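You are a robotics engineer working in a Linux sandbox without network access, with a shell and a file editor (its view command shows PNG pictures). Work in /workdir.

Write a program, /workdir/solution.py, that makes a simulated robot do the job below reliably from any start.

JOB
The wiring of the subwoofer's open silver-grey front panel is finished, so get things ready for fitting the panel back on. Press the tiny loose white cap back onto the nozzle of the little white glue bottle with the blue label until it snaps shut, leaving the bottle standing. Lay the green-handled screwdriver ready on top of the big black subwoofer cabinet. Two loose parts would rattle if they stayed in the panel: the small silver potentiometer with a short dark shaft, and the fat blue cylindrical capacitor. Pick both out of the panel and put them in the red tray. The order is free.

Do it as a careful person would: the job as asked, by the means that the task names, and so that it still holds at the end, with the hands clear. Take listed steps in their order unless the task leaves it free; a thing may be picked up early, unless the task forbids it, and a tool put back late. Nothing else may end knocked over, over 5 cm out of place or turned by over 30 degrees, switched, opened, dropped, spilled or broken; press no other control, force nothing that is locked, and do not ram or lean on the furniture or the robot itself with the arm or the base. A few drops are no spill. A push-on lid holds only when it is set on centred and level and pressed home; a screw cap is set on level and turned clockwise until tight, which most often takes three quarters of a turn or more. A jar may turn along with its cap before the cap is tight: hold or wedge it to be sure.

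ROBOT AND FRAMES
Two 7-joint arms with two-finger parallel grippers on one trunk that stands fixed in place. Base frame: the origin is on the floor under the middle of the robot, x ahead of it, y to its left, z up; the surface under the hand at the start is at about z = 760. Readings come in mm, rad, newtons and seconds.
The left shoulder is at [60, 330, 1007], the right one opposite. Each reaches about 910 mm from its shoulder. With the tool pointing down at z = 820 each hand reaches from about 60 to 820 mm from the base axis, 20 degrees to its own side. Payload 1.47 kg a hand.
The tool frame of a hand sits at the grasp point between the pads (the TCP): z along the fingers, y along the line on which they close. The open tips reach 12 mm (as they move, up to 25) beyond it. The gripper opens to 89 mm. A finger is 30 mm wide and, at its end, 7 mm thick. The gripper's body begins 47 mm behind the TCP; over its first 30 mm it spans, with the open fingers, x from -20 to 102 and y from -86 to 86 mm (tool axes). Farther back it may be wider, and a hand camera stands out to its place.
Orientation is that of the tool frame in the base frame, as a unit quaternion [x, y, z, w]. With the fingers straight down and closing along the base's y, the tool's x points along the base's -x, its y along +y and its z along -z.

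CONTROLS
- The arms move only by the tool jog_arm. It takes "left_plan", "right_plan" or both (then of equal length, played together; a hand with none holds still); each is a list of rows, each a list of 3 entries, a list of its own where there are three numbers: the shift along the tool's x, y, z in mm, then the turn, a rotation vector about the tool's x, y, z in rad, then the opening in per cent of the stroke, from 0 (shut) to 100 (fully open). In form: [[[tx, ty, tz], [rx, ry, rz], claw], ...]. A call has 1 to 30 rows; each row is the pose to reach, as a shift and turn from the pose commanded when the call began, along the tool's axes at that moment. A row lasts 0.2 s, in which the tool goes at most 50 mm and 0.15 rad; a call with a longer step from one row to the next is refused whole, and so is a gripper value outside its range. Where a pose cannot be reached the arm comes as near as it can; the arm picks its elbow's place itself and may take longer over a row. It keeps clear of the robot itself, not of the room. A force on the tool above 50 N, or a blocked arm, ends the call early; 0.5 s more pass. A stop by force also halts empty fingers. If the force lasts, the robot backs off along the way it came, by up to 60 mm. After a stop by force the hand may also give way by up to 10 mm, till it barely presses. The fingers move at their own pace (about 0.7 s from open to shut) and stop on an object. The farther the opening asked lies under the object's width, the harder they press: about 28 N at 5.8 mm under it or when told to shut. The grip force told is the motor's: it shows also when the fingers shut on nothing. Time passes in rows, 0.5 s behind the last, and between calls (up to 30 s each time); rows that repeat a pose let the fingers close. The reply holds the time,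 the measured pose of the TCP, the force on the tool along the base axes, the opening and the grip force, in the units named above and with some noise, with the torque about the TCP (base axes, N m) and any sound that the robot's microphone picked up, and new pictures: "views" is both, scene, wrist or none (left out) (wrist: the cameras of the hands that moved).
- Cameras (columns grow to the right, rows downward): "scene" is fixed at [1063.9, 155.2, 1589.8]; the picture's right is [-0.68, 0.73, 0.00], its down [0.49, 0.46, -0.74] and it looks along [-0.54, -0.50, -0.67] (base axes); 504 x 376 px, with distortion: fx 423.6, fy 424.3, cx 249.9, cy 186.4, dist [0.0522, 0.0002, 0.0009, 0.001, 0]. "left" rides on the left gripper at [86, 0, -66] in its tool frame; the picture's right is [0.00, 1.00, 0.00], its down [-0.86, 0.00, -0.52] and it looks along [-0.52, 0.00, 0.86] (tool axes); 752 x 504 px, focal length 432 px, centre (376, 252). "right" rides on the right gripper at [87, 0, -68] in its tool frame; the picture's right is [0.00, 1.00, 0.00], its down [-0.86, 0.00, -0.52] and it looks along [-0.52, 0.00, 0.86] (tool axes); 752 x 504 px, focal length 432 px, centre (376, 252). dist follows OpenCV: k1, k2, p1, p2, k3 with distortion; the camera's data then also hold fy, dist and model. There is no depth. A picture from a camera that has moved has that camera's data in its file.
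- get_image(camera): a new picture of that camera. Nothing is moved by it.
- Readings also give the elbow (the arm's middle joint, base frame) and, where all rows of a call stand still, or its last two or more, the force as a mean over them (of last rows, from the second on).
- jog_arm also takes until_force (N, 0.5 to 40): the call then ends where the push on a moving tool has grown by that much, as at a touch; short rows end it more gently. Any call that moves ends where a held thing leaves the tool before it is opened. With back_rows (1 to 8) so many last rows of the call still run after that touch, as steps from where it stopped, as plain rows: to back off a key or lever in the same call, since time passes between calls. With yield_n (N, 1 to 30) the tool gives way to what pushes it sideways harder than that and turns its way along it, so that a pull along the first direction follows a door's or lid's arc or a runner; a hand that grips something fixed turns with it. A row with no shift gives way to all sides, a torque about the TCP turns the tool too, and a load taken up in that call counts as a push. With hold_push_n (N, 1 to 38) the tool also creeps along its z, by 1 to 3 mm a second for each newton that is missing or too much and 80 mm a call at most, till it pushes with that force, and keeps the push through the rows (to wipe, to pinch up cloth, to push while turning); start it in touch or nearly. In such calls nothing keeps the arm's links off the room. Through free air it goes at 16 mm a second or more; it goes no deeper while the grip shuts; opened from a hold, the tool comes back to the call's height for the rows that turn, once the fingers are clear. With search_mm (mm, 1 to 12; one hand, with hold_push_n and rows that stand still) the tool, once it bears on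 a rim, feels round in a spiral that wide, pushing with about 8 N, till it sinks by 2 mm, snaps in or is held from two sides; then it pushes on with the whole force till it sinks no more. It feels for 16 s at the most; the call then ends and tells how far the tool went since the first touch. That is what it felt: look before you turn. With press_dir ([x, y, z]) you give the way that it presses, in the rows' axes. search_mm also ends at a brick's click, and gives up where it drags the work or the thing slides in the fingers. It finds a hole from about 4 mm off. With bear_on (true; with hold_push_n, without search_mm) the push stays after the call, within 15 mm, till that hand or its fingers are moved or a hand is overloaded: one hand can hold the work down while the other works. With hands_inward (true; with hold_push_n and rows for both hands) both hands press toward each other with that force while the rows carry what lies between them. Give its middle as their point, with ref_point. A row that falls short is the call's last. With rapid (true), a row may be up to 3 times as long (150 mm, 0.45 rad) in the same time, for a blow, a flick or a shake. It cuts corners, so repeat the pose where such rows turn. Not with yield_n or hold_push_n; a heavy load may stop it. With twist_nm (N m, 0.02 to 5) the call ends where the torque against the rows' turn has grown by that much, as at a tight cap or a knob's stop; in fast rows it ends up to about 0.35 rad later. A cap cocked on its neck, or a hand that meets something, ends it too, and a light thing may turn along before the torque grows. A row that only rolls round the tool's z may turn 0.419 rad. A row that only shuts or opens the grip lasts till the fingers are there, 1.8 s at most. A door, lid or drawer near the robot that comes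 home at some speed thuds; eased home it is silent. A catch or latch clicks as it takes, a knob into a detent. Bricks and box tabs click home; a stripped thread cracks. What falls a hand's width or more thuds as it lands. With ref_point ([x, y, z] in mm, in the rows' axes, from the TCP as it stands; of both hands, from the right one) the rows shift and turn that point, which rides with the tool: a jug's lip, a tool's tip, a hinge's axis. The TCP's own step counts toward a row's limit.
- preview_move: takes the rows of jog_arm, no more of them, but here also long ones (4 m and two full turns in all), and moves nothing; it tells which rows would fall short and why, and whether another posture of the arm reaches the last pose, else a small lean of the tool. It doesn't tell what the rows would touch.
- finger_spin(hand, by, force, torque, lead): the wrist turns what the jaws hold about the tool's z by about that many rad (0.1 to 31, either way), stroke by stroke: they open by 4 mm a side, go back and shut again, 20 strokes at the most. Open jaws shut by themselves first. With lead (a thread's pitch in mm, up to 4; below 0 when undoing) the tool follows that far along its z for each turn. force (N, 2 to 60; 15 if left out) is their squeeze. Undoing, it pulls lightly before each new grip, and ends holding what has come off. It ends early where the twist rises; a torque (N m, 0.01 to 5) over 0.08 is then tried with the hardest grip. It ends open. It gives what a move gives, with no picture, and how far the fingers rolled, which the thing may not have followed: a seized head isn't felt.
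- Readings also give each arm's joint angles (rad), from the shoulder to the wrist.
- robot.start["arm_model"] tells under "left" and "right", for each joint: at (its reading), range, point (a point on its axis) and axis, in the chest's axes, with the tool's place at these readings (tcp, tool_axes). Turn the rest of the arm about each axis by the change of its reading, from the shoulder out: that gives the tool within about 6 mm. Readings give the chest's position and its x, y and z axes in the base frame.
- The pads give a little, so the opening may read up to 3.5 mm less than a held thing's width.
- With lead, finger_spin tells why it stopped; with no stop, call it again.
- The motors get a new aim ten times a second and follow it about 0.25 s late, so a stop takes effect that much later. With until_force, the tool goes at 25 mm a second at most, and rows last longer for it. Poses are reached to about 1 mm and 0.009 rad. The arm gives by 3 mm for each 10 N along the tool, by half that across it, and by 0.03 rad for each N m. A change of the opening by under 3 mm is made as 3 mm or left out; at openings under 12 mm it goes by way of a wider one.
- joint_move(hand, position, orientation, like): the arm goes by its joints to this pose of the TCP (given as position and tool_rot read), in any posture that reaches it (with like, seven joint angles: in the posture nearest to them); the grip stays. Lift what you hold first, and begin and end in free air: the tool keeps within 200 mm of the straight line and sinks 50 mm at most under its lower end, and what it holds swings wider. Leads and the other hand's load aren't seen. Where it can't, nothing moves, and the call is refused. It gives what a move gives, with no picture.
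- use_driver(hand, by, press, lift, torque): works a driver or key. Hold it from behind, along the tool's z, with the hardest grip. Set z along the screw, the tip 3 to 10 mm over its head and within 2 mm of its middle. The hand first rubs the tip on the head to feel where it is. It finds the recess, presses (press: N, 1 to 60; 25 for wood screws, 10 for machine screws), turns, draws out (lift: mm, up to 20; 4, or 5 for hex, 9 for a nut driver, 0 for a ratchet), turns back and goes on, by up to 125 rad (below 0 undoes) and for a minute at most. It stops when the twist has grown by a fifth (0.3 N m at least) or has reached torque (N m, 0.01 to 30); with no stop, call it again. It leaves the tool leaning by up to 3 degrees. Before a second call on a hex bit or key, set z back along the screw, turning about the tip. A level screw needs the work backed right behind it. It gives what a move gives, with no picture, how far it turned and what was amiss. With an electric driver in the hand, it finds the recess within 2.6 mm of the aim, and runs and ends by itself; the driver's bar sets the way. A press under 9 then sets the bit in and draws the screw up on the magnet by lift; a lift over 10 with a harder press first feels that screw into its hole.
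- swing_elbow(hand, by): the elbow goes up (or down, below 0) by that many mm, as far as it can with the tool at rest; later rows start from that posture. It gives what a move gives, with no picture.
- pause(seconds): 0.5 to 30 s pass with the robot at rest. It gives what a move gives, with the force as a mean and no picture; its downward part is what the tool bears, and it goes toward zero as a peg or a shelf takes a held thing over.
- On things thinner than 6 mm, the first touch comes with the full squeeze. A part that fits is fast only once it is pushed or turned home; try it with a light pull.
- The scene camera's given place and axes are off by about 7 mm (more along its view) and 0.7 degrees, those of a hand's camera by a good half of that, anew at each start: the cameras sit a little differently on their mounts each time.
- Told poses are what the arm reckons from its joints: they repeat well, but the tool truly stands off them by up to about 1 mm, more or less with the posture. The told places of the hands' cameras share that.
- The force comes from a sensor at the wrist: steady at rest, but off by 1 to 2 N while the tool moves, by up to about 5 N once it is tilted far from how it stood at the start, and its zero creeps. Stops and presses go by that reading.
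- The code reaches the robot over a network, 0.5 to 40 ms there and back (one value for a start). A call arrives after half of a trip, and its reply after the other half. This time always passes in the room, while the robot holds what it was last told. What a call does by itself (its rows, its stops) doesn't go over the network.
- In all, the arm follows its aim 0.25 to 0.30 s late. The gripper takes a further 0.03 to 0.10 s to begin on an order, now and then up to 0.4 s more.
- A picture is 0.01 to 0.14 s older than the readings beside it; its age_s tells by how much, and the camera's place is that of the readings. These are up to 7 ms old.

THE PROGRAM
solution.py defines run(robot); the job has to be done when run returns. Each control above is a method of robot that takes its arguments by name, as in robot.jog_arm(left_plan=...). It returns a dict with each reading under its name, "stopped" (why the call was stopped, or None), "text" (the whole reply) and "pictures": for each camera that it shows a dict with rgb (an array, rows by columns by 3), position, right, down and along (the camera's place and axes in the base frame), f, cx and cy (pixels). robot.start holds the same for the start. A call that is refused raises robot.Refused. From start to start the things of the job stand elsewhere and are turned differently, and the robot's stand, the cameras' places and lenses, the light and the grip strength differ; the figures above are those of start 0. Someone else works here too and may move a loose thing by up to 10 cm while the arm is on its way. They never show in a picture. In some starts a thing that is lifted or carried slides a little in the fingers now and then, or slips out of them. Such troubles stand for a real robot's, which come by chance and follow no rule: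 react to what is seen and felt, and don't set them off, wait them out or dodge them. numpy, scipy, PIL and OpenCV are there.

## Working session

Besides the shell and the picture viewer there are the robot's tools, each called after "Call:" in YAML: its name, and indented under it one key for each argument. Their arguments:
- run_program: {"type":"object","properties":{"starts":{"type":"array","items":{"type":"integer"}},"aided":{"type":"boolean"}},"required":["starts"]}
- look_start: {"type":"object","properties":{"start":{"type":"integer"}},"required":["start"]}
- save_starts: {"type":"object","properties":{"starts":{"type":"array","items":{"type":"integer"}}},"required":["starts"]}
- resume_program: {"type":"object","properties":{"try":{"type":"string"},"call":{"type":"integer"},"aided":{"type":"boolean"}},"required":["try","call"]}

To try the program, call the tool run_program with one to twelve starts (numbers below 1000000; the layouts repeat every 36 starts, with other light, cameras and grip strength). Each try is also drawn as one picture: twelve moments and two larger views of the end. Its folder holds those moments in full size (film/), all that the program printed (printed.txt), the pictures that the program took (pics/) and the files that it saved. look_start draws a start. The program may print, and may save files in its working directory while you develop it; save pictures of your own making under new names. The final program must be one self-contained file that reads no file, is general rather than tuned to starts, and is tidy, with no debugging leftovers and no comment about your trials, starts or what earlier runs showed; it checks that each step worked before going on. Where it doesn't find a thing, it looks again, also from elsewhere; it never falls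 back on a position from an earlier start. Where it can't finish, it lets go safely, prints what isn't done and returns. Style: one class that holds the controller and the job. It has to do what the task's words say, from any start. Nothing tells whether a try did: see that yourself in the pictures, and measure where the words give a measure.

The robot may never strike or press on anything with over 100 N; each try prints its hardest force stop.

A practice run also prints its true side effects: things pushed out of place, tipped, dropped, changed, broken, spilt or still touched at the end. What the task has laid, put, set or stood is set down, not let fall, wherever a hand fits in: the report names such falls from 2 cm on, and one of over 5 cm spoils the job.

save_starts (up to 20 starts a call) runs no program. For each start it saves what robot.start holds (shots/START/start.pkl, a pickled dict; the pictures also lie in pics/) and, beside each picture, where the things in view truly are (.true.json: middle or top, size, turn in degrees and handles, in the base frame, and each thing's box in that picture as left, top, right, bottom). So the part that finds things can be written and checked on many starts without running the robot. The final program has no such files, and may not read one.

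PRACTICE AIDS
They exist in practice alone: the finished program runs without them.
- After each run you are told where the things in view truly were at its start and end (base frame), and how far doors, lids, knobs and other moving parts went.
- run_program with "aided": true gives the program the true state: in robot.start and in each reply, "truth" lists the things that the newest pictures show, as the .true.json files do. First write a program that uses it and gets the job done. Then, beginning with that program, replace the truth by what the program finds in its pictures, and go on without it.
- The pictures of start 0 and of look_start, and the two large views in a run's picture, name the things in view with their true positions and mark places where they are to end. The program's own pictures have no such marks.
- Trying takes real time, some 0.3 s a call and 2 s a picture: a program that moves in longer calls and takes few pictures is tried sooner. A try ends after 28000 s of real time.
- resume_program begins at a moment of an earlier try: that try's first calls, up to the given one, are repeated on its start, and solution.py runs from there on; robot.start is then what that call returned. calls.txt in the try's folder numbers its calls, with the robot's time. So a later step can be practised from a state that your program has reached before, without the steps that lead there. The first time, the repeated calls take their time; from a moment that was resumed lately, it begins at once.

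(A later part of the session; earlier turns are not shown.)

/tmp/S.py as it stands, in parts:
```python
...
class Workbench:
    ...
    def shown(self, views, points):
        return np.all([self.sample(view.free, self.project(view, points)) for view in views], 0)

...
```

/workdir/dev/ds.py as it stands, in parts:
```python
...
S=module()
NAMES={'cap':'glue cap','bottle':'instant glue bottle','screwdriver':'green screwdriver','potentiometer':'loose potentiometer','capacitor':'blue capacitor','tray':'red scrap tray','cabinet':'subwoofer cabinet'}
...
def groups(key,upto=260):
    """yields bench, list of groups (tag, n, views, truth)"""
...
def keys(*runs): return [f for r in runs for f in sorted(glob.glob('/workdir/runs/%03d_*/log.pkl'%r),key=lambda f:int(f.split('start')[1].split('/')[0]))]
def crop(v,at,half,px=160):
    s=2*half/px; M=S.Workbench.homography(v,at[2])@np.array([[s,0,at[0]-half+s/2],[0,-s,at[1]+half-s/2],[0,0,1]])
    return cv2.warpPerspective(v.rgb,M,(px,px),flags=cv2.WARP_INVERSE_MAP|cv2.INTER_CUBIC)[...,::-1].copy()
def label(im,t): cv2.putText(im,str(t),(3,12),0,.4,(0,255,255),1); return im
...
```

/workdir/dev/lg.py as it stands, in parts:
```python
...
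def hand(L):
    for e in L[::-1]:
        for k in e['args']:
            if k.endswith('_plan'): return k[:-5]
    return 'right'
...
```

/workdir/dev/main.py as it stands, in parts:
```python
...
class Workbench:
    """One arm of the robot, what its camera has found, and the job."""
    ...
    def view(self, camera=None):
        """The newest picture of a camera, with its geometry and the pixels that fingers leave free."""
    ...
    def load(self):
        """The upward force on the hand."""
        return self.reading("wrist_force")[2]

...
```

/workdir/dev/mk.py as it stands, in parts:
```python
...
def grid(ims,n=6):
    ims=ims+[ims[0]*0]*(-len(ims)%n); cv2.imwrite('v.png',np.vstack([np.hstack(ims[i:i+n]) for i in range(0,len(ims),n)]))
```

Call:
run_program:
  starts: [1037,2290,3511,48122,50963,67204,71845,804416,93057,105898,611239,920180]

```text
start 1037: the program ran to its end; ended at 299 s after 119 calls; force stops 0; side effects: none; picture: runs/013_start1037/film.png
truly, at the start (base frame, mm): instant glue bottle middle [565.0, -497.0, 811.0], turned 133.0 degrees; green screwdriver middle [500.0, -495.0, 774.0], turned -90.0 degrees; subwoofer cabinet middle [823.0, -276.0, 880.0], turned -78.0 degrees; loose potentiometer middle [556.0, -276.0, 783.0], turned -90.0 degrees; red scrap tray top [520.0, 20.0, 763.0], turned -90.0 degrees; blue capacitor middle [544.0, -357.0, 784.0], turned 0.0 degrees; red solder spool middle [542.0, -78.0, 800.0], turned 110.0 degrees; red scrap tray middle [520.0, 20.0, 772.0], turned -90.0 degrees
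truly, at the end (base frame, mm): instant glue bottle middle [564.0, -497.0, 811.0], turned 133.0 degrees; green screwdriver middle [865.0, -274.0, 1004.0], turned 11.0 degrees; subwoofer cabinet middle [823.0, -276.0, 880.0], turned -78.0 degrees; loose potentiometer middle [521.0, 48.0, 776.0], turned -180.0 degrees; red scrap tray top [520.0, 20.0, 763.0], turned -90.0 degrees; blue capacitor middle [516.0, 0.0, 775.0], turned -1.0 degrees; red solder spool middle [542.0, -78.0, 800.0], turned 110.0 degrees; red scrap tray middle [520.0, 20.0, 772.0], turned -90.0 degrees; speaker mains cord middle [597.0, -129.0, 716.0]; satellite speaker middle [740.0, 3.0, 836.0], turned 107.0 degrees; ribbon cable wire middle [657.0, -269.0, 831.0]; ribbon cable wire middle [659.0, -271.0, 831.0]; ribbon cable wire middle [660.0, -273.0, 832.0]; ribbon cable wire middle [661.0, -275.0, 833.0]; silver front panel middle [561.0, -317.0, 785.0], turned -105.0 degrees; white speaker wire middle [773.0, -45.0, 776.0]
truly, parts that move: speaker switch turns from -11 (shut) to 11 (open) degrees: -11 at the start, -11 to -11 on the way, -11 at the end

start 2290: the program ran to its end; ended at 287 s after 115 calls; force stops 0; side effects: none; picture: runs/013_start2290/film.png
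truly, at the start (base frame, mm): instant glue bottle middle [735.0, 153.0, 811.0], turned -36.0 degrees; green screwdriver middle [704.0, 74.0, 774.0], turned -45.0 degrees; subwoofer cabinet middle [777.0, 457.0, 880.0], turned -33.0 degrees; loose potentiometer middle [588.0, 269.0, 783.0], turned -45.0 degrees; red scrap tray top [354.0, 453.0, 763.0], turned -45.0 degrees; blue capacitor middle [637.0, 203.0, 784.0], turned 45.0 degrees
truly, at the end (base frame, mm): instant glue bottle middle [734.0, 153.0, 811.0], turned -36.0 degrees; green screwdriver middle [801.0, 489.0, 1004.0], turned 57.0 degrees; subwoofer cabinet middle [777.0, 457.0, 880.0], turned -33.0 degrees; loose potentiometer middle [337.0, 471.0, 776.0], turned -135.0 degrees; red scrap tray top [354.0, 453.0, 763.0], turned -45.0 degrees; blue capacitor middle [370.0, 439.0, 775.0], turned 46.0 degrees; red solder spool middle [438.0, 399.0, 800.0], turned 155.0 degrees; red scrap tray middle [354.0, 453.0, 772.0], turned -45.0 degrees; speaker mains cord middle [513.0, 401.0, 716.0]; satellite speaker middle [522.0, 596.0, 836.0], turned 152.0 degrees; ribbon cable wire middle [655.0, 345.0, 831.0]; ribbon cable wire middle [660.0, 344.0, 832.0]; white speaker wire middle [578.0, 585.0, 776.0]; silver front panel middle [620.0, 243.0, 785.0], turned -60.0 degrees; lilac wire middle [658.0, 257.0, 792.0]; speaker switch middle [333.0, 313.0, 626.0], turned to -11.0 degrees (shut -11.0, open 11.0)
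truly, parts that move: speaker switch turns from -11 (shut) to 11 (open) degrees: -11 at the start, -11 to -11 on the way, -11 at the end

start 3511: the program ran to its end; ended at 307 s after 126 calls; force stops 0; side effects: none; picture: runs/013_start3511/film.png
truly, at the start (base frame, mm): instant glue bottle middle [556.0, -511.0, 811.0], turned 169.0 degrees; green screwdriver middle [500.0, -545.0, 774.0], turned -90.0 degrees; subwoofer cabinet middle [823.0, -326.0, 880.0], turned -78.0 degrees; loose potentiometer middle [556.0, -326.0, 783.0], turned -90.0 degrees; red scrap tray top [520.0, -30.0, 763.0], turned -90.0 degrees; blue capacitor middle [544.0, -407.0, 784.0], turned 0.0 degrees
truly, at the end (base frame, mm): instant glue bottle middle [554.0, -510.0, 811.0], turned 169.0 degrees; green screwdriver middle [865.0, -321.0, 1004.0], turned 12.0 degrees; subwoofer cabinet middle [823.0, -326.0, 880.0], turned -78.0 degrees; loose potentiometer middle [522.0, -54.0, 776.0], turned 0.0 degrees; red scrap tray top [520.0, -30.0, 763.0], turned -90.0 degrees; blue capacitor middle [521.0, -4.0, 774.0], turned 1.0 degrees; red scrap tray middle [520.0, -30.0, 772.0], turned -90.0 degrees; red solder spool middle [542.0, -128.0, 800.0], turned 110.0 degrees; speaker mains cord middle [597.0, -179.0, 716.0]; black key fob middle [631.0, 140.0, 764.0], turned -125.0 degrees; satellite speaker middle [740.0, -48.0, 836.0], turned 107.0 degrees; speaker switch middle [407.0, -114.0, 626.0], turned to -11.0 degrees (shut -11.0, open 11.0); speaker plug middle [400.0, -178.0, 618.0], turned -90.0 degrees; white speaker wire middle [773.0, -95.0, 776.0]; ribbon cable wire middle [657.0, -319.0, 831.0]; ribbon cable wire middle [659.0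, -321.0, 831.0]
truly, parts that move: black pincers handle turns from -4 (shut) to 22 (open) degrees: 0 at the start, 0 to 0 on the way, 0 at the end; speaker switch turns from -11 (shut) to 11 (open) degrees: -11 at the start, -11 to -11 on the way, -11 at the end

start 48122: the program ran to its end; ended at 273 s after 114 calls; force stops 0; side effects: none; picture: runs/013_start48122/film.png
truly, at the start (base frame, mm): instant glue bottle middle [548.0, -491.0, 811.0], turned 38.0 degrees; green screwdriver middle [500.0, -495.0, 774.0], turned -90.0 degrees; subwoofer cabinet middle [823.0, -276.0, 880.0], turned -78.0 degrees; loose potentiometer middle [556.0, -276.0, 783.0], turned -90.0 degrees; red scrap tray top [520.0, 20.0, 763.0], turned -90.0 degrees; blue capacitor middle [544.0, -357.0, 784.0], turned 0.0 degrees; red test probe middle [443.0, -531.0, 766.0], turned 90.0 degrees; black test probe middle [458.0, -536.0, 766.0], turned 90.0 degrees; glue cap middle [460.0, -470.0, 766.0], turned -90.0 degrees
truly, at the end (base frame, mm): instant glue bottle middle [548.0, -492.0, 811.0], turned 38.0 degrees; green screwdriver middle [868.0, -268.0, 1004.0], turned 11.0 degrees; subwoofer cabinet middle [823.0, -276.0, 880.0], turned -78.0 degrees; loose potentiometer middle [523.0, -4.0, 776.0], turned -1.0 degrees; red scrap tray top [520.0, 20.0, 763.0], turned -90.0 degrees; blue capacitor middle [521.0, 43.0, 775.0], turned -2.0 degrees; red solder spool middle [542.0, -78.0, 800.0], turned 110.0 degrees; red scrap tray middle [520.0, 20.0, 772.0], turned -90.0 degrees; satellite speaker middle [740.0, 2.0, 836.0], turned 107.0 degrees; black key fob middle [631.0, 190.0, 764.0], turned -125.0 degrees; white speaker wire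 middle [773.0, -45.0, 776.0]; speaker mains cord middle [597.0, -129.0, 716.0]; ribbon cable wire middle [657.0, -269.0, 831.0]; ribbon cable wire middle [659.0, -271.0, 831.0]; ribbon cable wire middle [660.0, -273.0, 832.0]; ribbon cable wire middle [661.0, -275.0, 833.0]
truly, parts that move: speaker switch turns from -11 (shut) to 11 (open) degrees: -11 at the start, -11 to -11 on the way, -11 at the end

start 50963: the program ran to its end; ended at 267 s after 112 calls; force stops 0; side effects: none; picture: runs/013_start50963/film.png
truly, at the start (base frame, mm): instant glue bottle middle [643.0, -504.0, 811.0], turned 123.0 degrees; green screwdriver middle [600.0, -495.0, 774.0], turned -90.0 degrees; subwoofer cabinet middle [923.0, -276.0, 880.0], turned -78.0 degrees; loose potentiometer middle [656.0, -276.0, 783.0], turned -90.0 degrees; red scrap tray top [620.0, 20.0, 763.0], turned -90.0 degrees; blue capacitor middle [644.0, -357.0, 784.0], turned 0.0 degrees
truly, at the end (base frame, mm): instant glue bottle middle [643.0, -504.0, 811.0], turned 123.0 degrees; green screwdriver middle [936.0, -276.0, 1004.0], turned 2.0 degrees; subwoofer cabinet middle [923.0, -276.0, 880.0], turned -78.0 degrees; loose potentiometer middle [619.0, 45.0, 776.0], turned -89.0 degrees; red scrap tray top [620.0, 20.0, 763.0], turned -90.0 degrees; blue capacitor middle [620.0, -2.0, 775.0], turned 178.0 degrees; red solder spool middle [642.0, -78.0, 800.0], turned 110.0 degrees; red scrap tray middle [620.0, 20.0, 772.0], turned -90.0 degrees; speaker mains cord middle [697.0, -129.0, 716.0]; satellite speaker middle [840.0, 2.0, 836.0], turned 107.0 degrees; ribbon cable wire middle [757.0, -269.0, 831.0]; ribbon cable wire middle [759.0,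 -271.0, 831.0]; ribbon cable wire middle [760.0, -273.0, 832.0]; ribbon cable wire middle [761.0, -275.0, 833.0]; speaker switch middle [507.0, -64.0, 626.0], turned to -11.0 degrees (shut -11.0, open 11.0); silver front panel middle [661.0, -317.0, 785.0], turned -105.0 degrees
truly, parts that move: speaker switch turns from -11 (shut) to 11 (open) degrees: -11 at the start, -11 to -11 on the way, -11 at the end

start 67204: the program ran to its end; ended at 287 s after 123 calls; force stops 0; side effects: none; picture: runs/013_start67204/film.png
truly, at the start (base frame, mm): instant glue bottle middle [823.0, 16.0, 811.0], turned 110.0 degrees; green screwdriver middle [810.0, -31.0, 774.0], turned -45.0 degrees; subwoofer cabinet middle [883.0, 351.0, 880.0], turned -32.0 degrees; loose potentiometer middle [694.0, 163.0, 783.0], turned -45.0 degrees; red scrap tray top [459.0, 347.0, 763.0], turned -45.0 degrees; blue capacitor middle [743.0, 98.0, 784.0], turned 45.0 degrees
truly, at the end (base frame, mm): instant glue bottle middle [823.0, 16.0, 811.0], turned 110.0 degrees; green screwdriver middle [901.0, 392.0, 1004.0], turned 27.0 degrees; subwoofer cabinet middle [883.0, 351.0, 880.0], turned -32.0 degrees; loose potentiometer middle [444.0, 363.0, 776.0], turned 136.0 degrees; red scrap tray top [460.0, 347.0, 763.0], turned -45.0 degrees; blue capacitor middle [478.0, 334.0, 775.0], turned 48.0 degrees; red solder spool middle [544.0, 293.0, 800.0], turned 155.0 degrees; red scrap tray middle [460.0, 347.0, 772.0], turned -45.0 degrees; speaker mains cord middle [619.0, 296.0, 716.0]; satellite speaker middle [628.0, 490.0, 836.0], turned 152.0 degrees; ribbon cable wire middle [761.0, 239.0, 831.0]; speaker switch middle [439.0, 207.0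, 626.0], turned to -11.0 degrees (shut -11.0, open 11.0); ribbon cable wire middle [764.0, 239.0, 831.0]; ribbon cable wire middle [766.0, 239.0, 832.0]; ribbon cable wire middle [768.0, 238.0, 833.0]; speaker plug middle [479.0, 157.0, 618.0], turned -45.0 degrees
truly, parts that move: speaker switch turns from -11 (shut) to 11 (open) degrees: -11 at the start, -11 to -11 on the way, -11 at the end

start 71845: the program ran to its end; ended at 297 s after 125 calls; force stops 0; side effects: none; picture: runs/013_start71845/film.png
truly, at the start (base frame, mm): instant glue bottle middle [752.0, 147.0, 811.0], turned 134.0 degrees; green screwdriver middle [704.0, 75.0, 774.0], turned -45.0 degrees; subwoofer cabinet middle [777.0, 457.0, 880.0], turned -32.0 degrees; loose potentiometer middle [588.0, 269.0, 783.0], turned -45.0 degrees; red scrap tray top [353.0, 453.0, 763.0], turned -45.0 degrees; blue capacitor middle [637.0, 204.0, 784.0], turned 45.0 degrees
truly, at the end (base frame, mm): instant glue bottle middle [753.0, 147.0, 811.0], turned 134.0 degrees; green screwdriver middle [806.0, 489.0, 1004.0], turned 56.0 degrees; subwoofer cabinet middle [777.0, 457.0, 880.0], turned -32.0 degrees; loose potentiometer middle [334.0, 471.0, 776.0], turned -136.0 degrees; red scrap tray top [354.0, 453.0, 763.0], turned -45.0 degrees; blue capacitor middle [373.0, 432.0, 775.0], turned -139.0 degrees; red scrap tray middle [354.0, 453.0, 772.0], turned -45.0 degrees; red solder spool middle [438.0, 399.0, 800.0], turned 155.0 degrees; black key fob middle [312.0, 651.0, 764.0], turned -80.0 degrees; satellite speaker middle [521.0, 596.0, 836.0], turned 152.0 degrees; speaker mains cord middle [513.0, 402.0, 716.0]; white speaker wire middle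 [578.0, 585.0, 776.0]; black motorbike key middle [155.0, 693.0, 763.0], turned -45.0 degrees; speaker switch middle [333.0, 313.0, 626.0], turned to -11.0 degrees (shut -11.0, open 11.0); black phone middle [318.0, 812.0, 764.0], turned 35.0 degrees; satellite speaker middle [565.0, 745.0, 836.0], turned 155.0 degrees
truly, parts that move: speaker switch turns from -11 (shut) to 11 (open) degrees: -11 at the start, -11 to -11 on the way, -11 at the end

start 804416: the program ran to its end; ended at 278 s after 121 calls; force stops 0; side effects: none; picture: runs/013_start804416/film.png
truly, at the start (base frame, mm): instant glue bottle middle [780.0, 99.0, 811.0], turned 21.0 degrees; green screwdriver middle [739.0, 39.0, 774.0], turned -45.0 degrees; subwoofer cabinet middle [812.0, 422.0, 880.0], turned -32.0 degrees; loose potentiometer middle [624.0, 234.0, 783.0], turned -45.0 degrees; red scrap tray top [389.0, 417.0, 763.0], turned -45.0 degrees; blue capacitor middle [672.0, 168.0, 784.0], turned 45.0 degrees
truly, at the end (base frame, mm): instant glue bottle middle [780.0, 98.0, 811.0], turned 20.0 degrees; green screwdriver middle [826.0, 464.0, 1004.0], turned 48.0 degrees; subwoofer cabinet middle [812.0, 422.0, 880.0], turned -32.0 degrees; loose potentiometer middle [407.0, 401.0, 776.0], turned -135.0 degrees; red scrap tray top [389.0, 417.0, 763.0], turned -45.0 degrees; blue capacitor middle [373.0, 436.0, 775.0], turned -134.0 degrees; red solder spool middle [474.0, 364.0, 800.0], turned 155.0 degrees; red scrap tray middle [389.0, 417.0, 772.0], turned -45.0 degrees; satellite speaker middle [557.0, 561.0, 836.0], turned 152.0 degrees; speaker mains cord middle [549.0, 366.0, 716.0]; black key fob middle [347.0, 616.0, 764.0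], turned -80.0 degrees; ribbon cable wire middle [689.0, 310.0, 831.0]; white speaker wire middle [613.0, 550.0, 776.0]; ribbon cable wire middle [697.0, 310.0, 833.0]; speaker switch middle [368.0, 278.0, 626.0], turned to -11.0 degrees (shut -11.0, open 11.0); silver front panel middle [654.0, 210.0, 785.0], turned -60.0 degrees
truly, parts that move: speaker switch turns from -11 (shut) to 11 (open) degrees: -11 at the start, -11 to -11 on the way, -11 at the end

start 93057: the program ran to its end; ended at 279 s after 119 calls; force stops 0; side effects: none; picture: runs/013_start93057/film.png
truly, at the start (base frame, mm): instant glue bottle middle [758.0, 84.0, 811.0], turned 28.0 degrees; green screwdriver middle [739.0, 39.0, 774.0], turned -45.0 degrees; subwoofer cabinet middle [812.0, 422.0, 880.0], turned -32.0 degrees; loose potentiometer middle [624.0, 234.0, 783.0], turned -45.0 degrees; red scrap tray top [389.0, 417.0, 763.0], turned -45.0 degrees; blue capacitor middle [672.0, 168.0, 784.0], turned 45.0 degrees
truly, at the end (base frame, mm): instant glue bottle middle [758.0, 84.0, 811.0], turned 28.0 degrees; green screwdriver middle [826.0, 464.0, 1004.0], turned 51.0 degrees; subwoofer cabinet middle [812.0, 422.0, 880.0], turned -32.0 degrees; loose potentiometer middle [405.0, 401.0, 776.0], turned -136.0 degrees; red scrap tray top [389.0, 418.0, 763.0], turned -45.0 degrees; blue capacitor middle [371.0, 435.0, 775.0], turned 45.0 degrees; red scrap tray middle [389.0, 418.0, 772.0], turned -45.0 degrees; black key fob middle [347.0, 616.0, 764.0], turned -80.0 degrees; red solder spool middle [474.0, 364.0, 800.0], turned 155.0 degrees; satellite speaker middle [557.0, 561.0, 836.0], turned 152.0 degrees; black motorbike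 key middle [191.0, 658.0, 763.0], turned -45.0 degrees; speaker mains cord middle [549.0, 366.0, 716.0]; white speaker wire middle [613.0, 550.0, 776.0]; black phone middle [353.0, 776.0, 764.0], turned 35.0 degrees; satellite speaker middle [508.0, 771.0, 836.0], turned 162.0 degrees; satellite speaker middle [600.0, 709.0, 836.0], turned 155.0 degrees
truly, parts that move: speaker switch turns from -11 (shut) to 11 (open) degrees: -11 at the start, -11 to -11 on the way, -11 at the end

start 105898: the program ran to its end; ended at 282 s after 117 calls; force stops 0; side effects: none; picture: runs/013_start105898/film.png
truly, at the start (base frame, mm): instant glue bottle middle [735.0, 154.0, 811.0], turned -36.0 degrees; green screwdriver middle [704.0, 75.0, 774.0], turned -45.0 degrees; subwoofer cabinet middle [777.0, 457.0, 880.0], turned -32.0 degrees; loose potentiometer middle [588.0, 269.0, 783.0], turned -45.0 degrees; red scrap tray top [353.0, 453.0, 763.0], turned -45.0 degrees; blue capacitor middle [637.0, 204.0, 784.0], turned 45.0 degrees
truly, at the end (base frame, mm): instant glue bottle middle [735.0, 154.0, 811.0], turned -36.0 degrees; green screwdriver middle [803.0, 488.0, 1004.0], turned 55.0 degrees; subwoofer cabinet middle [777.0, 457.0, 880.0], turned -32.0 degrees; loose potentiometer middle [340.0, 471.0, 776.0], turned -136.0 degrees; red scrap tray top [353.0, 453.0, 763.0], turned -45.0 degrees; blue capacitor middle [370.0, 437.0, 775.0], turned 46.0 degrees; red solder spool middle [438.0, 399.0, 800.0], turned 155.0 degrees; red scrap tray middle [353.0, 453.0, 772.0], turned -45.0 degrees; speaker mains cord middle [513.0, 402.0, 716.0]; satellite speaker middle [521.0, 596.0, 836.0], turned 152.0 degrees;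 ribbon cable wire middle [655.0, 345.0, 831.0]; ribbon cable wire middle [657.0, 345.0, 831.0]; ribbon cable wire middle [660.0, 345.0, 832.0]; ribbon cable wire middle [662.0, 344.0, 833.0]; silver front panel middle [620.0, 244.0, 785.0], turned -60.0 degrees; white speaker wire middle [578.0, 585.0, 776.0]
truly, parts that move: speaker switch turns from -11 (shut) to 11 (open) degrees: -11 at the start, -11 to -11 on the way, -11 at the end

start 611239: the program ran to its end; ended at 306 s after 126 calls; force stops 0; side effects: none; picture: runs/013_start611239/film.png
truly, at the start (base frame, mm): instant glue bottle middle [819.0, 54.0, 811.0], turned 7.0 degrees; green screwdriver middle [774.0, 4.0, 774.0], turned -45.0 degrees; subwoofer cabinet middle [848.0, 387.0, 880.0], turned -32.0 degrees; loose potentiometer middle [659.0, 198.0, 783.0], turned -45.0 degrees; red scrap tray top [424.0, 382.0, 763.0], turned -45.0 degrees; blue capacitor middle [708.0, 133.0, 784.0], turned 45.0 degrees
truly, at the end (base frame, mm): instant glue bottle middle [819.0, 54.0, 811.0], turned 7.0 degrees; green screwdriver middle [864.0, 428.0, 1004.0], turned 28.0 degrees; subwoofer cabinet middle [848.0, 387.0, 880.0], turned -32.0 degrees; loose potentiometer middle [406.0, 403.0, 776.0], turned -134.0 degrees; red scrap tray top [425.0, 382.0, 763.0], turned -45.0 degrees; blue capacitor middle [441.0, 365.0, 775.0], turned 45.0 degrees; red solder spool middle [509.0, 328.0, 800.0], turned 155.0 degrees; red scrap tray middle [425.0, 382.0, 772.0], turned -45.0 degrees; speaker mains cord middle [584.0, 331.0, 716.0]; satellite speaker middle [592.0, 526.0, 836.0], turned 152.0 degrees; silver front panel middle [691.0, 173.0, 785.0], turned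 -60.0 degrees; lilac wire middle [729.0, 187.0, 792.0]; white speaker wire middle [649.0, 515.0, 776.0]; speaker switch middle [403.0, 242.0, 626.0], turned to -11.0 degrees (shut -11.0, open 11.0); speaker plug middle [444.0, 193.0, 618.0], turned -45.0 degrees; white speaker wire middle [729.0, 525.0, 770.0]
truly, parts that move: speaker switch turns from -11 (shut) to 11 (open) degrees: -11 at the start, -11 to -11 on the way, -11 at the end

start 920180: the program ran to its end; ended at 282 s after 117 calls; force stops 0; side effects: none; picture: runs/013_start920180/film.png
truly, at the start (base frame, mm): instant glue bottle middle [547.0, -487.0, 811.0], turned -42.0 degrees; green screwdriver middle [500.0, -495.0, 774.0], turned -90.0 degrees; subwoofer cabinet middle [823.0, -276.0, 880.0], turned -78.0 degrees; loose potentiometer middle [556.0, -276.0, 783.0], turned -90.0 degrees; red scrap tray top [520.0, 20.0, 763.0], turned -90.0 degrees; blue capacitor middle [544.0, -357.0, 784.0], turned 0.0 degrees; red solder spool middle [542.0, -78.0, 800.0], turned 110.0 degrees; red scrap tray middle [520.0, 20.0, 772.0], turned -90.0 degrees
truly, at the end (base frame, mm): instant glue bottle middle [548.0, -487.0, 811.0], turned -41.0 degrees; green screwdriver middle [863.0, -259.0, 1004.0], turned 13.0 degrees; subwoofer cabinet middle [823.0, -276.0, 880.0], turned -78.0 degrees; loose potentiometer middle [521.0, 0.0, 776.0], turned -179.0 degrees; red scrap tray top [520.0, 20.0, 763.0], turned -90.0 degrees; blue capacitor middle [520.0, 45.0, 775.0], turned 2.0 degrees; red scrap tray middle [520.0, 20.0, 772.0], turned -90.0 degrees; red solder spool middle [542.0, -78.0, 800.0], turned 110.0 degrees; speaker mains cord middle [597.0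, -129.0, 716.0]; satellite speaker middle [740.0, 3.0, 836.0], turned 107.0 degrees; black key fob middle [631.0, 190.0, 764.0], turned -125.0 degrees; speaker switch middle [407.0, -64.0, 626.0], turned to -11.0 degrees (shut -11.0, open 11.0); speaker plug middle [400.0, -128.0, 618.0], turned -90.0 degrees; white speaker wire middle [773.0, -45.0, 776.0]; ribbon cable wire middle [657.0, -269.0, 831.0]; ribbon cable wire middle [659.0, -271.0, 831.0]
truly, parts that move: speaker switch turns from -11 (shut) to 11 (open) degrees: -11 at the start, -11 to -11 on the way, -11 at the end
```

```bash
cd /workdir/dev && cp main.py main_v1_good.py && cat > un.py <<'E'
# summary of unaided logged runs: snap, widths while holding, capped-bottle pictures
from mk import *
ims=[]
for k in keys(*map(int,sys.argv[1:])):
    L,N=load(k); h=hand(L); s=k.split('start')[1][:-8]; o=[]; ws={}
    for e in L[1:]:
        r=e['reply']
        if r.get('heard'): o.append('%s@%d %.0fN'%(r['heard'],e['n'],r[h+'_wrist_force'][2]))
        if r.get(h+'_gripper_force',0)>10: ws.setdefault(e['stack'][0][-7:],[]).append(r[h+'_width'])
        if r['stopped'] and ('as was asked' not in r['stopped'] or any('pick' in x for x in e['stack'])): o.append('STOP@%d'%e['n'])
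    print(s,'touch',sum('slip_over_nozzle' in e['stack'] and bool(e['reply']['stopped']) for e in L),*o,['%.0f-%.0f'%(min(v),max(v)) for v in ws.values()],'minmargin %.2f'%min(n[5] for n in N if n[1]=='find' and n[0]>13))
    n=[n for n in N if n[6]=='capped'][-1]; w=S.Workbench(Record(start=dec(L[n[0]]['reply']))); v=w.view(h); ims.append(label(crop(v,n[3]-[0,0,20],30,200),s))
grid(ims)
E
python3 un.py 13
```

```text
1037 touch 1 snap@34 12N ['10-10', '24-24', '15-15', '21-21'] minmargin 0.10
2290 touch 1 snap@33 6N ['10-10', '24-24', '16-16', '21-21'] minmargin 0.09
3511 touch 1 snap@44 15N ['10-10', '24-24', '15-16', '21-21'] minmargin -0.15
48122 touch 1 snap@33 8N ['10-10', '24-24', '15-16', '21-21'] minmargin 0.10
50963 touch 1 snap@33 7N ['10-10', '24-24', '15-15', '21-21'] minmargin 0.10
67204 touch 1 snap@38 13N ['10-10', '24-24', '16-16', '21-21'] minmargin 0.10
71845 touch 1 snap@37 13N ['10-10', '24-24', '15-15', '21-21'] minmargin 0.08
93057 touch 1 snap@36 11N ['10-10', '24-24', '16-16', '21-21'] minmargin 0.10
105898 touch 1 snap@35 10N ['10-10', '24-24', '15-16', '21-21'] minmargin 0.06
611239 touch 1 snap@40 16N ['10-10', '24-24', '15-16', '21-21'] minmargin 0.08
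804416 touch 1 snap@38 14N ['10-10', '24-24', '15-16', '21-21'] minmargin 0.10
920180 touch 1 snap@35 13N ['10-10', '24-24', '16-16', '21-21'] minmargin 0.10
```

View /workdir/dev/v.png

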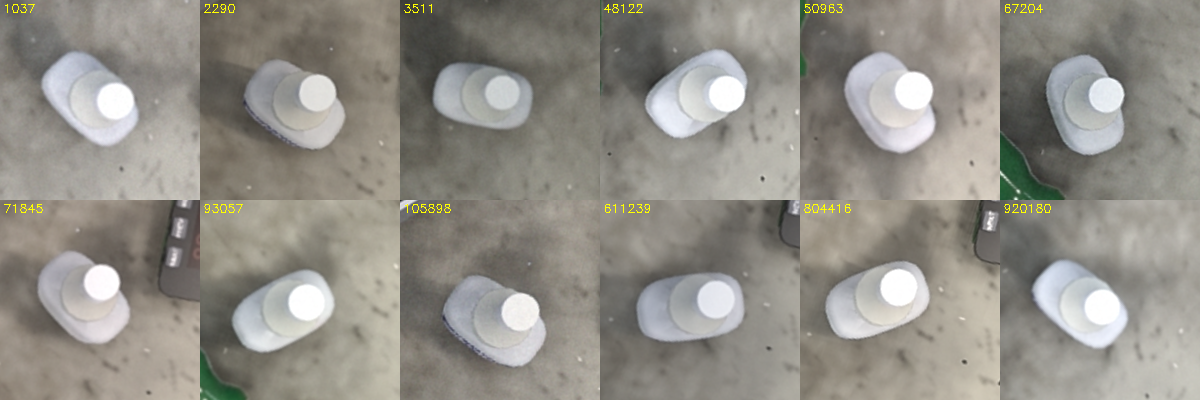

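```bash
cd /workdir/dev && cat > t.py <<'E'
from mk import *
ims=[];C=[]
for k,name,n in [('12:0','potentiometer',115),('12:1','potentiometer',101),('12:4','potentiometer',110),('12:7','potentiometer',94),('12:0','capacitor',211),('12:1','capacitor',201),('12:4','capacitor',210),('12:7','capacitor',195),('12:1','cap',28),('12:4','cap',29),('12:7','cap',27)]:
    w,G=groups(k,n+40); best=None
    for g in G:
        if g.n>n+2 and len(g.views)==3:
            t=g.T[NAMES[name]]; at=np.array(t['centre']); d=np.linalg.norm(g.views[0].at-at)
            if w.shown(g.views,at[None])[0] and at[2]<810:
                C.append(Record(k=k,name=name,n=g.n,views=g.views,t=t,d=d))
                if best is None or d<best[0]: best=(d,g,t)
    if not best: print(k,name,'unseen',G[-1].T[NAMES[name]]); continue
    d,g,t=best; print(k,g.n,'%.0f'%d,t); ims.append(label(crop(g.views[0],np.array(t['centre']),28 if name[0]=='p' else 60,300),k))
pickle.dump(C,open('/tmp/fallen.pkl','wb')); grid(ims,5)
E
python3 t.py
```

```text
12:0 130 267 {'name': 'loose potentiometer', 'centre': [536.0, -298.0, 777.0], 'size': [16.0, 21.0, 24.0], 'yaw': 36.0, 'tilt': 92, 'foot_top_z': [768.0, 786.0]}
12:1 107 271 {'name': 'loose potentiometer', 'centre': [490.0, 420.0, 766.0], 'size': [16.0, 21.0, 24.0], 'yaw': -168.0, 'tilt': 106, 'foot_top_z': [754.0, 778.0]}
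12:4 120 255 {'name': 'loose potentiometer', 'centre': [535.0, 4.0, 766.0], 'size': [16.0, 21.0, 24.0], 'yaw': 118.0, 'tilt': 106, 'foot_top_z': [754.0, 778.0]}
12:7 98 278 {'name': 'loose potentiometer', 'centre': [414.0, 507.0, 766.0], 'size': [16.0, 21.0, 24.0], 'yaw': 108.0, 'tilt': 106, 'foot_top_z': [754.0, 778.0]}
12:0 224 244 {'name': 'blue capacitor', 'centre': [534.0, -342.0, 792.0], 'size': [21.0, 21.0, 40.0], 'yaw': 111.0, 'tilt': 13, 'foot_top_z': [769.0, 815.0]}
12:1 205 259 {'name': 'blue capacitor', 'centre': [423.0, 414.0, 775.0], 'size': [21.0, 21.0, 40.0], 'yaw': 68.0, 'tilt': 90, 'foot_top_z': [763.0, 787.0]}
12:4 219 258 {'name': 'blue capacitor', 'centre': [594.0, 54.0, 774.0], 'size': [21.0, 21.0, 40.0], 'yaw': -5.0, 'tilt': 90, 'foot_top_z': [761.0, 788.0]}
12:7 228 254 {'name': 'blue capacitor', 'centre': [578.0, 248.0, 780.0], 'size': [21.0, 21.0, 40.0], 'yaw': 66.0, 'tilt': 93, 'foot_top_z': [764.0, 795.0]}
12:1 57 261 {'name': 'glue cap', 'centre': [765.0, 76.0, 766.0], 'size': [10.0, 10.0, 13.0], 'yaw': -36.0, 'tilt': 0, 'foot_top_z': [760.0, 773.0]}
12:4 cap unseen {'name': 'glue cap', 'centre': [660.0, -511.0, 858.0], 'size': [10.0, 10.0, 13.0], 'yaw': 180.0, 'tilt': 0, 'foot_top_z': [852.0, 865.0]}
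12:7 44 265 {'name': 'glue cap', 'centre': [722.0, 109.0, 766.0], 'size': [10.0, 10.0, 13.0], 'yaw': 0.0, 'tilt': 0, 'foot_top_z': [760.0, 773.0]}
```

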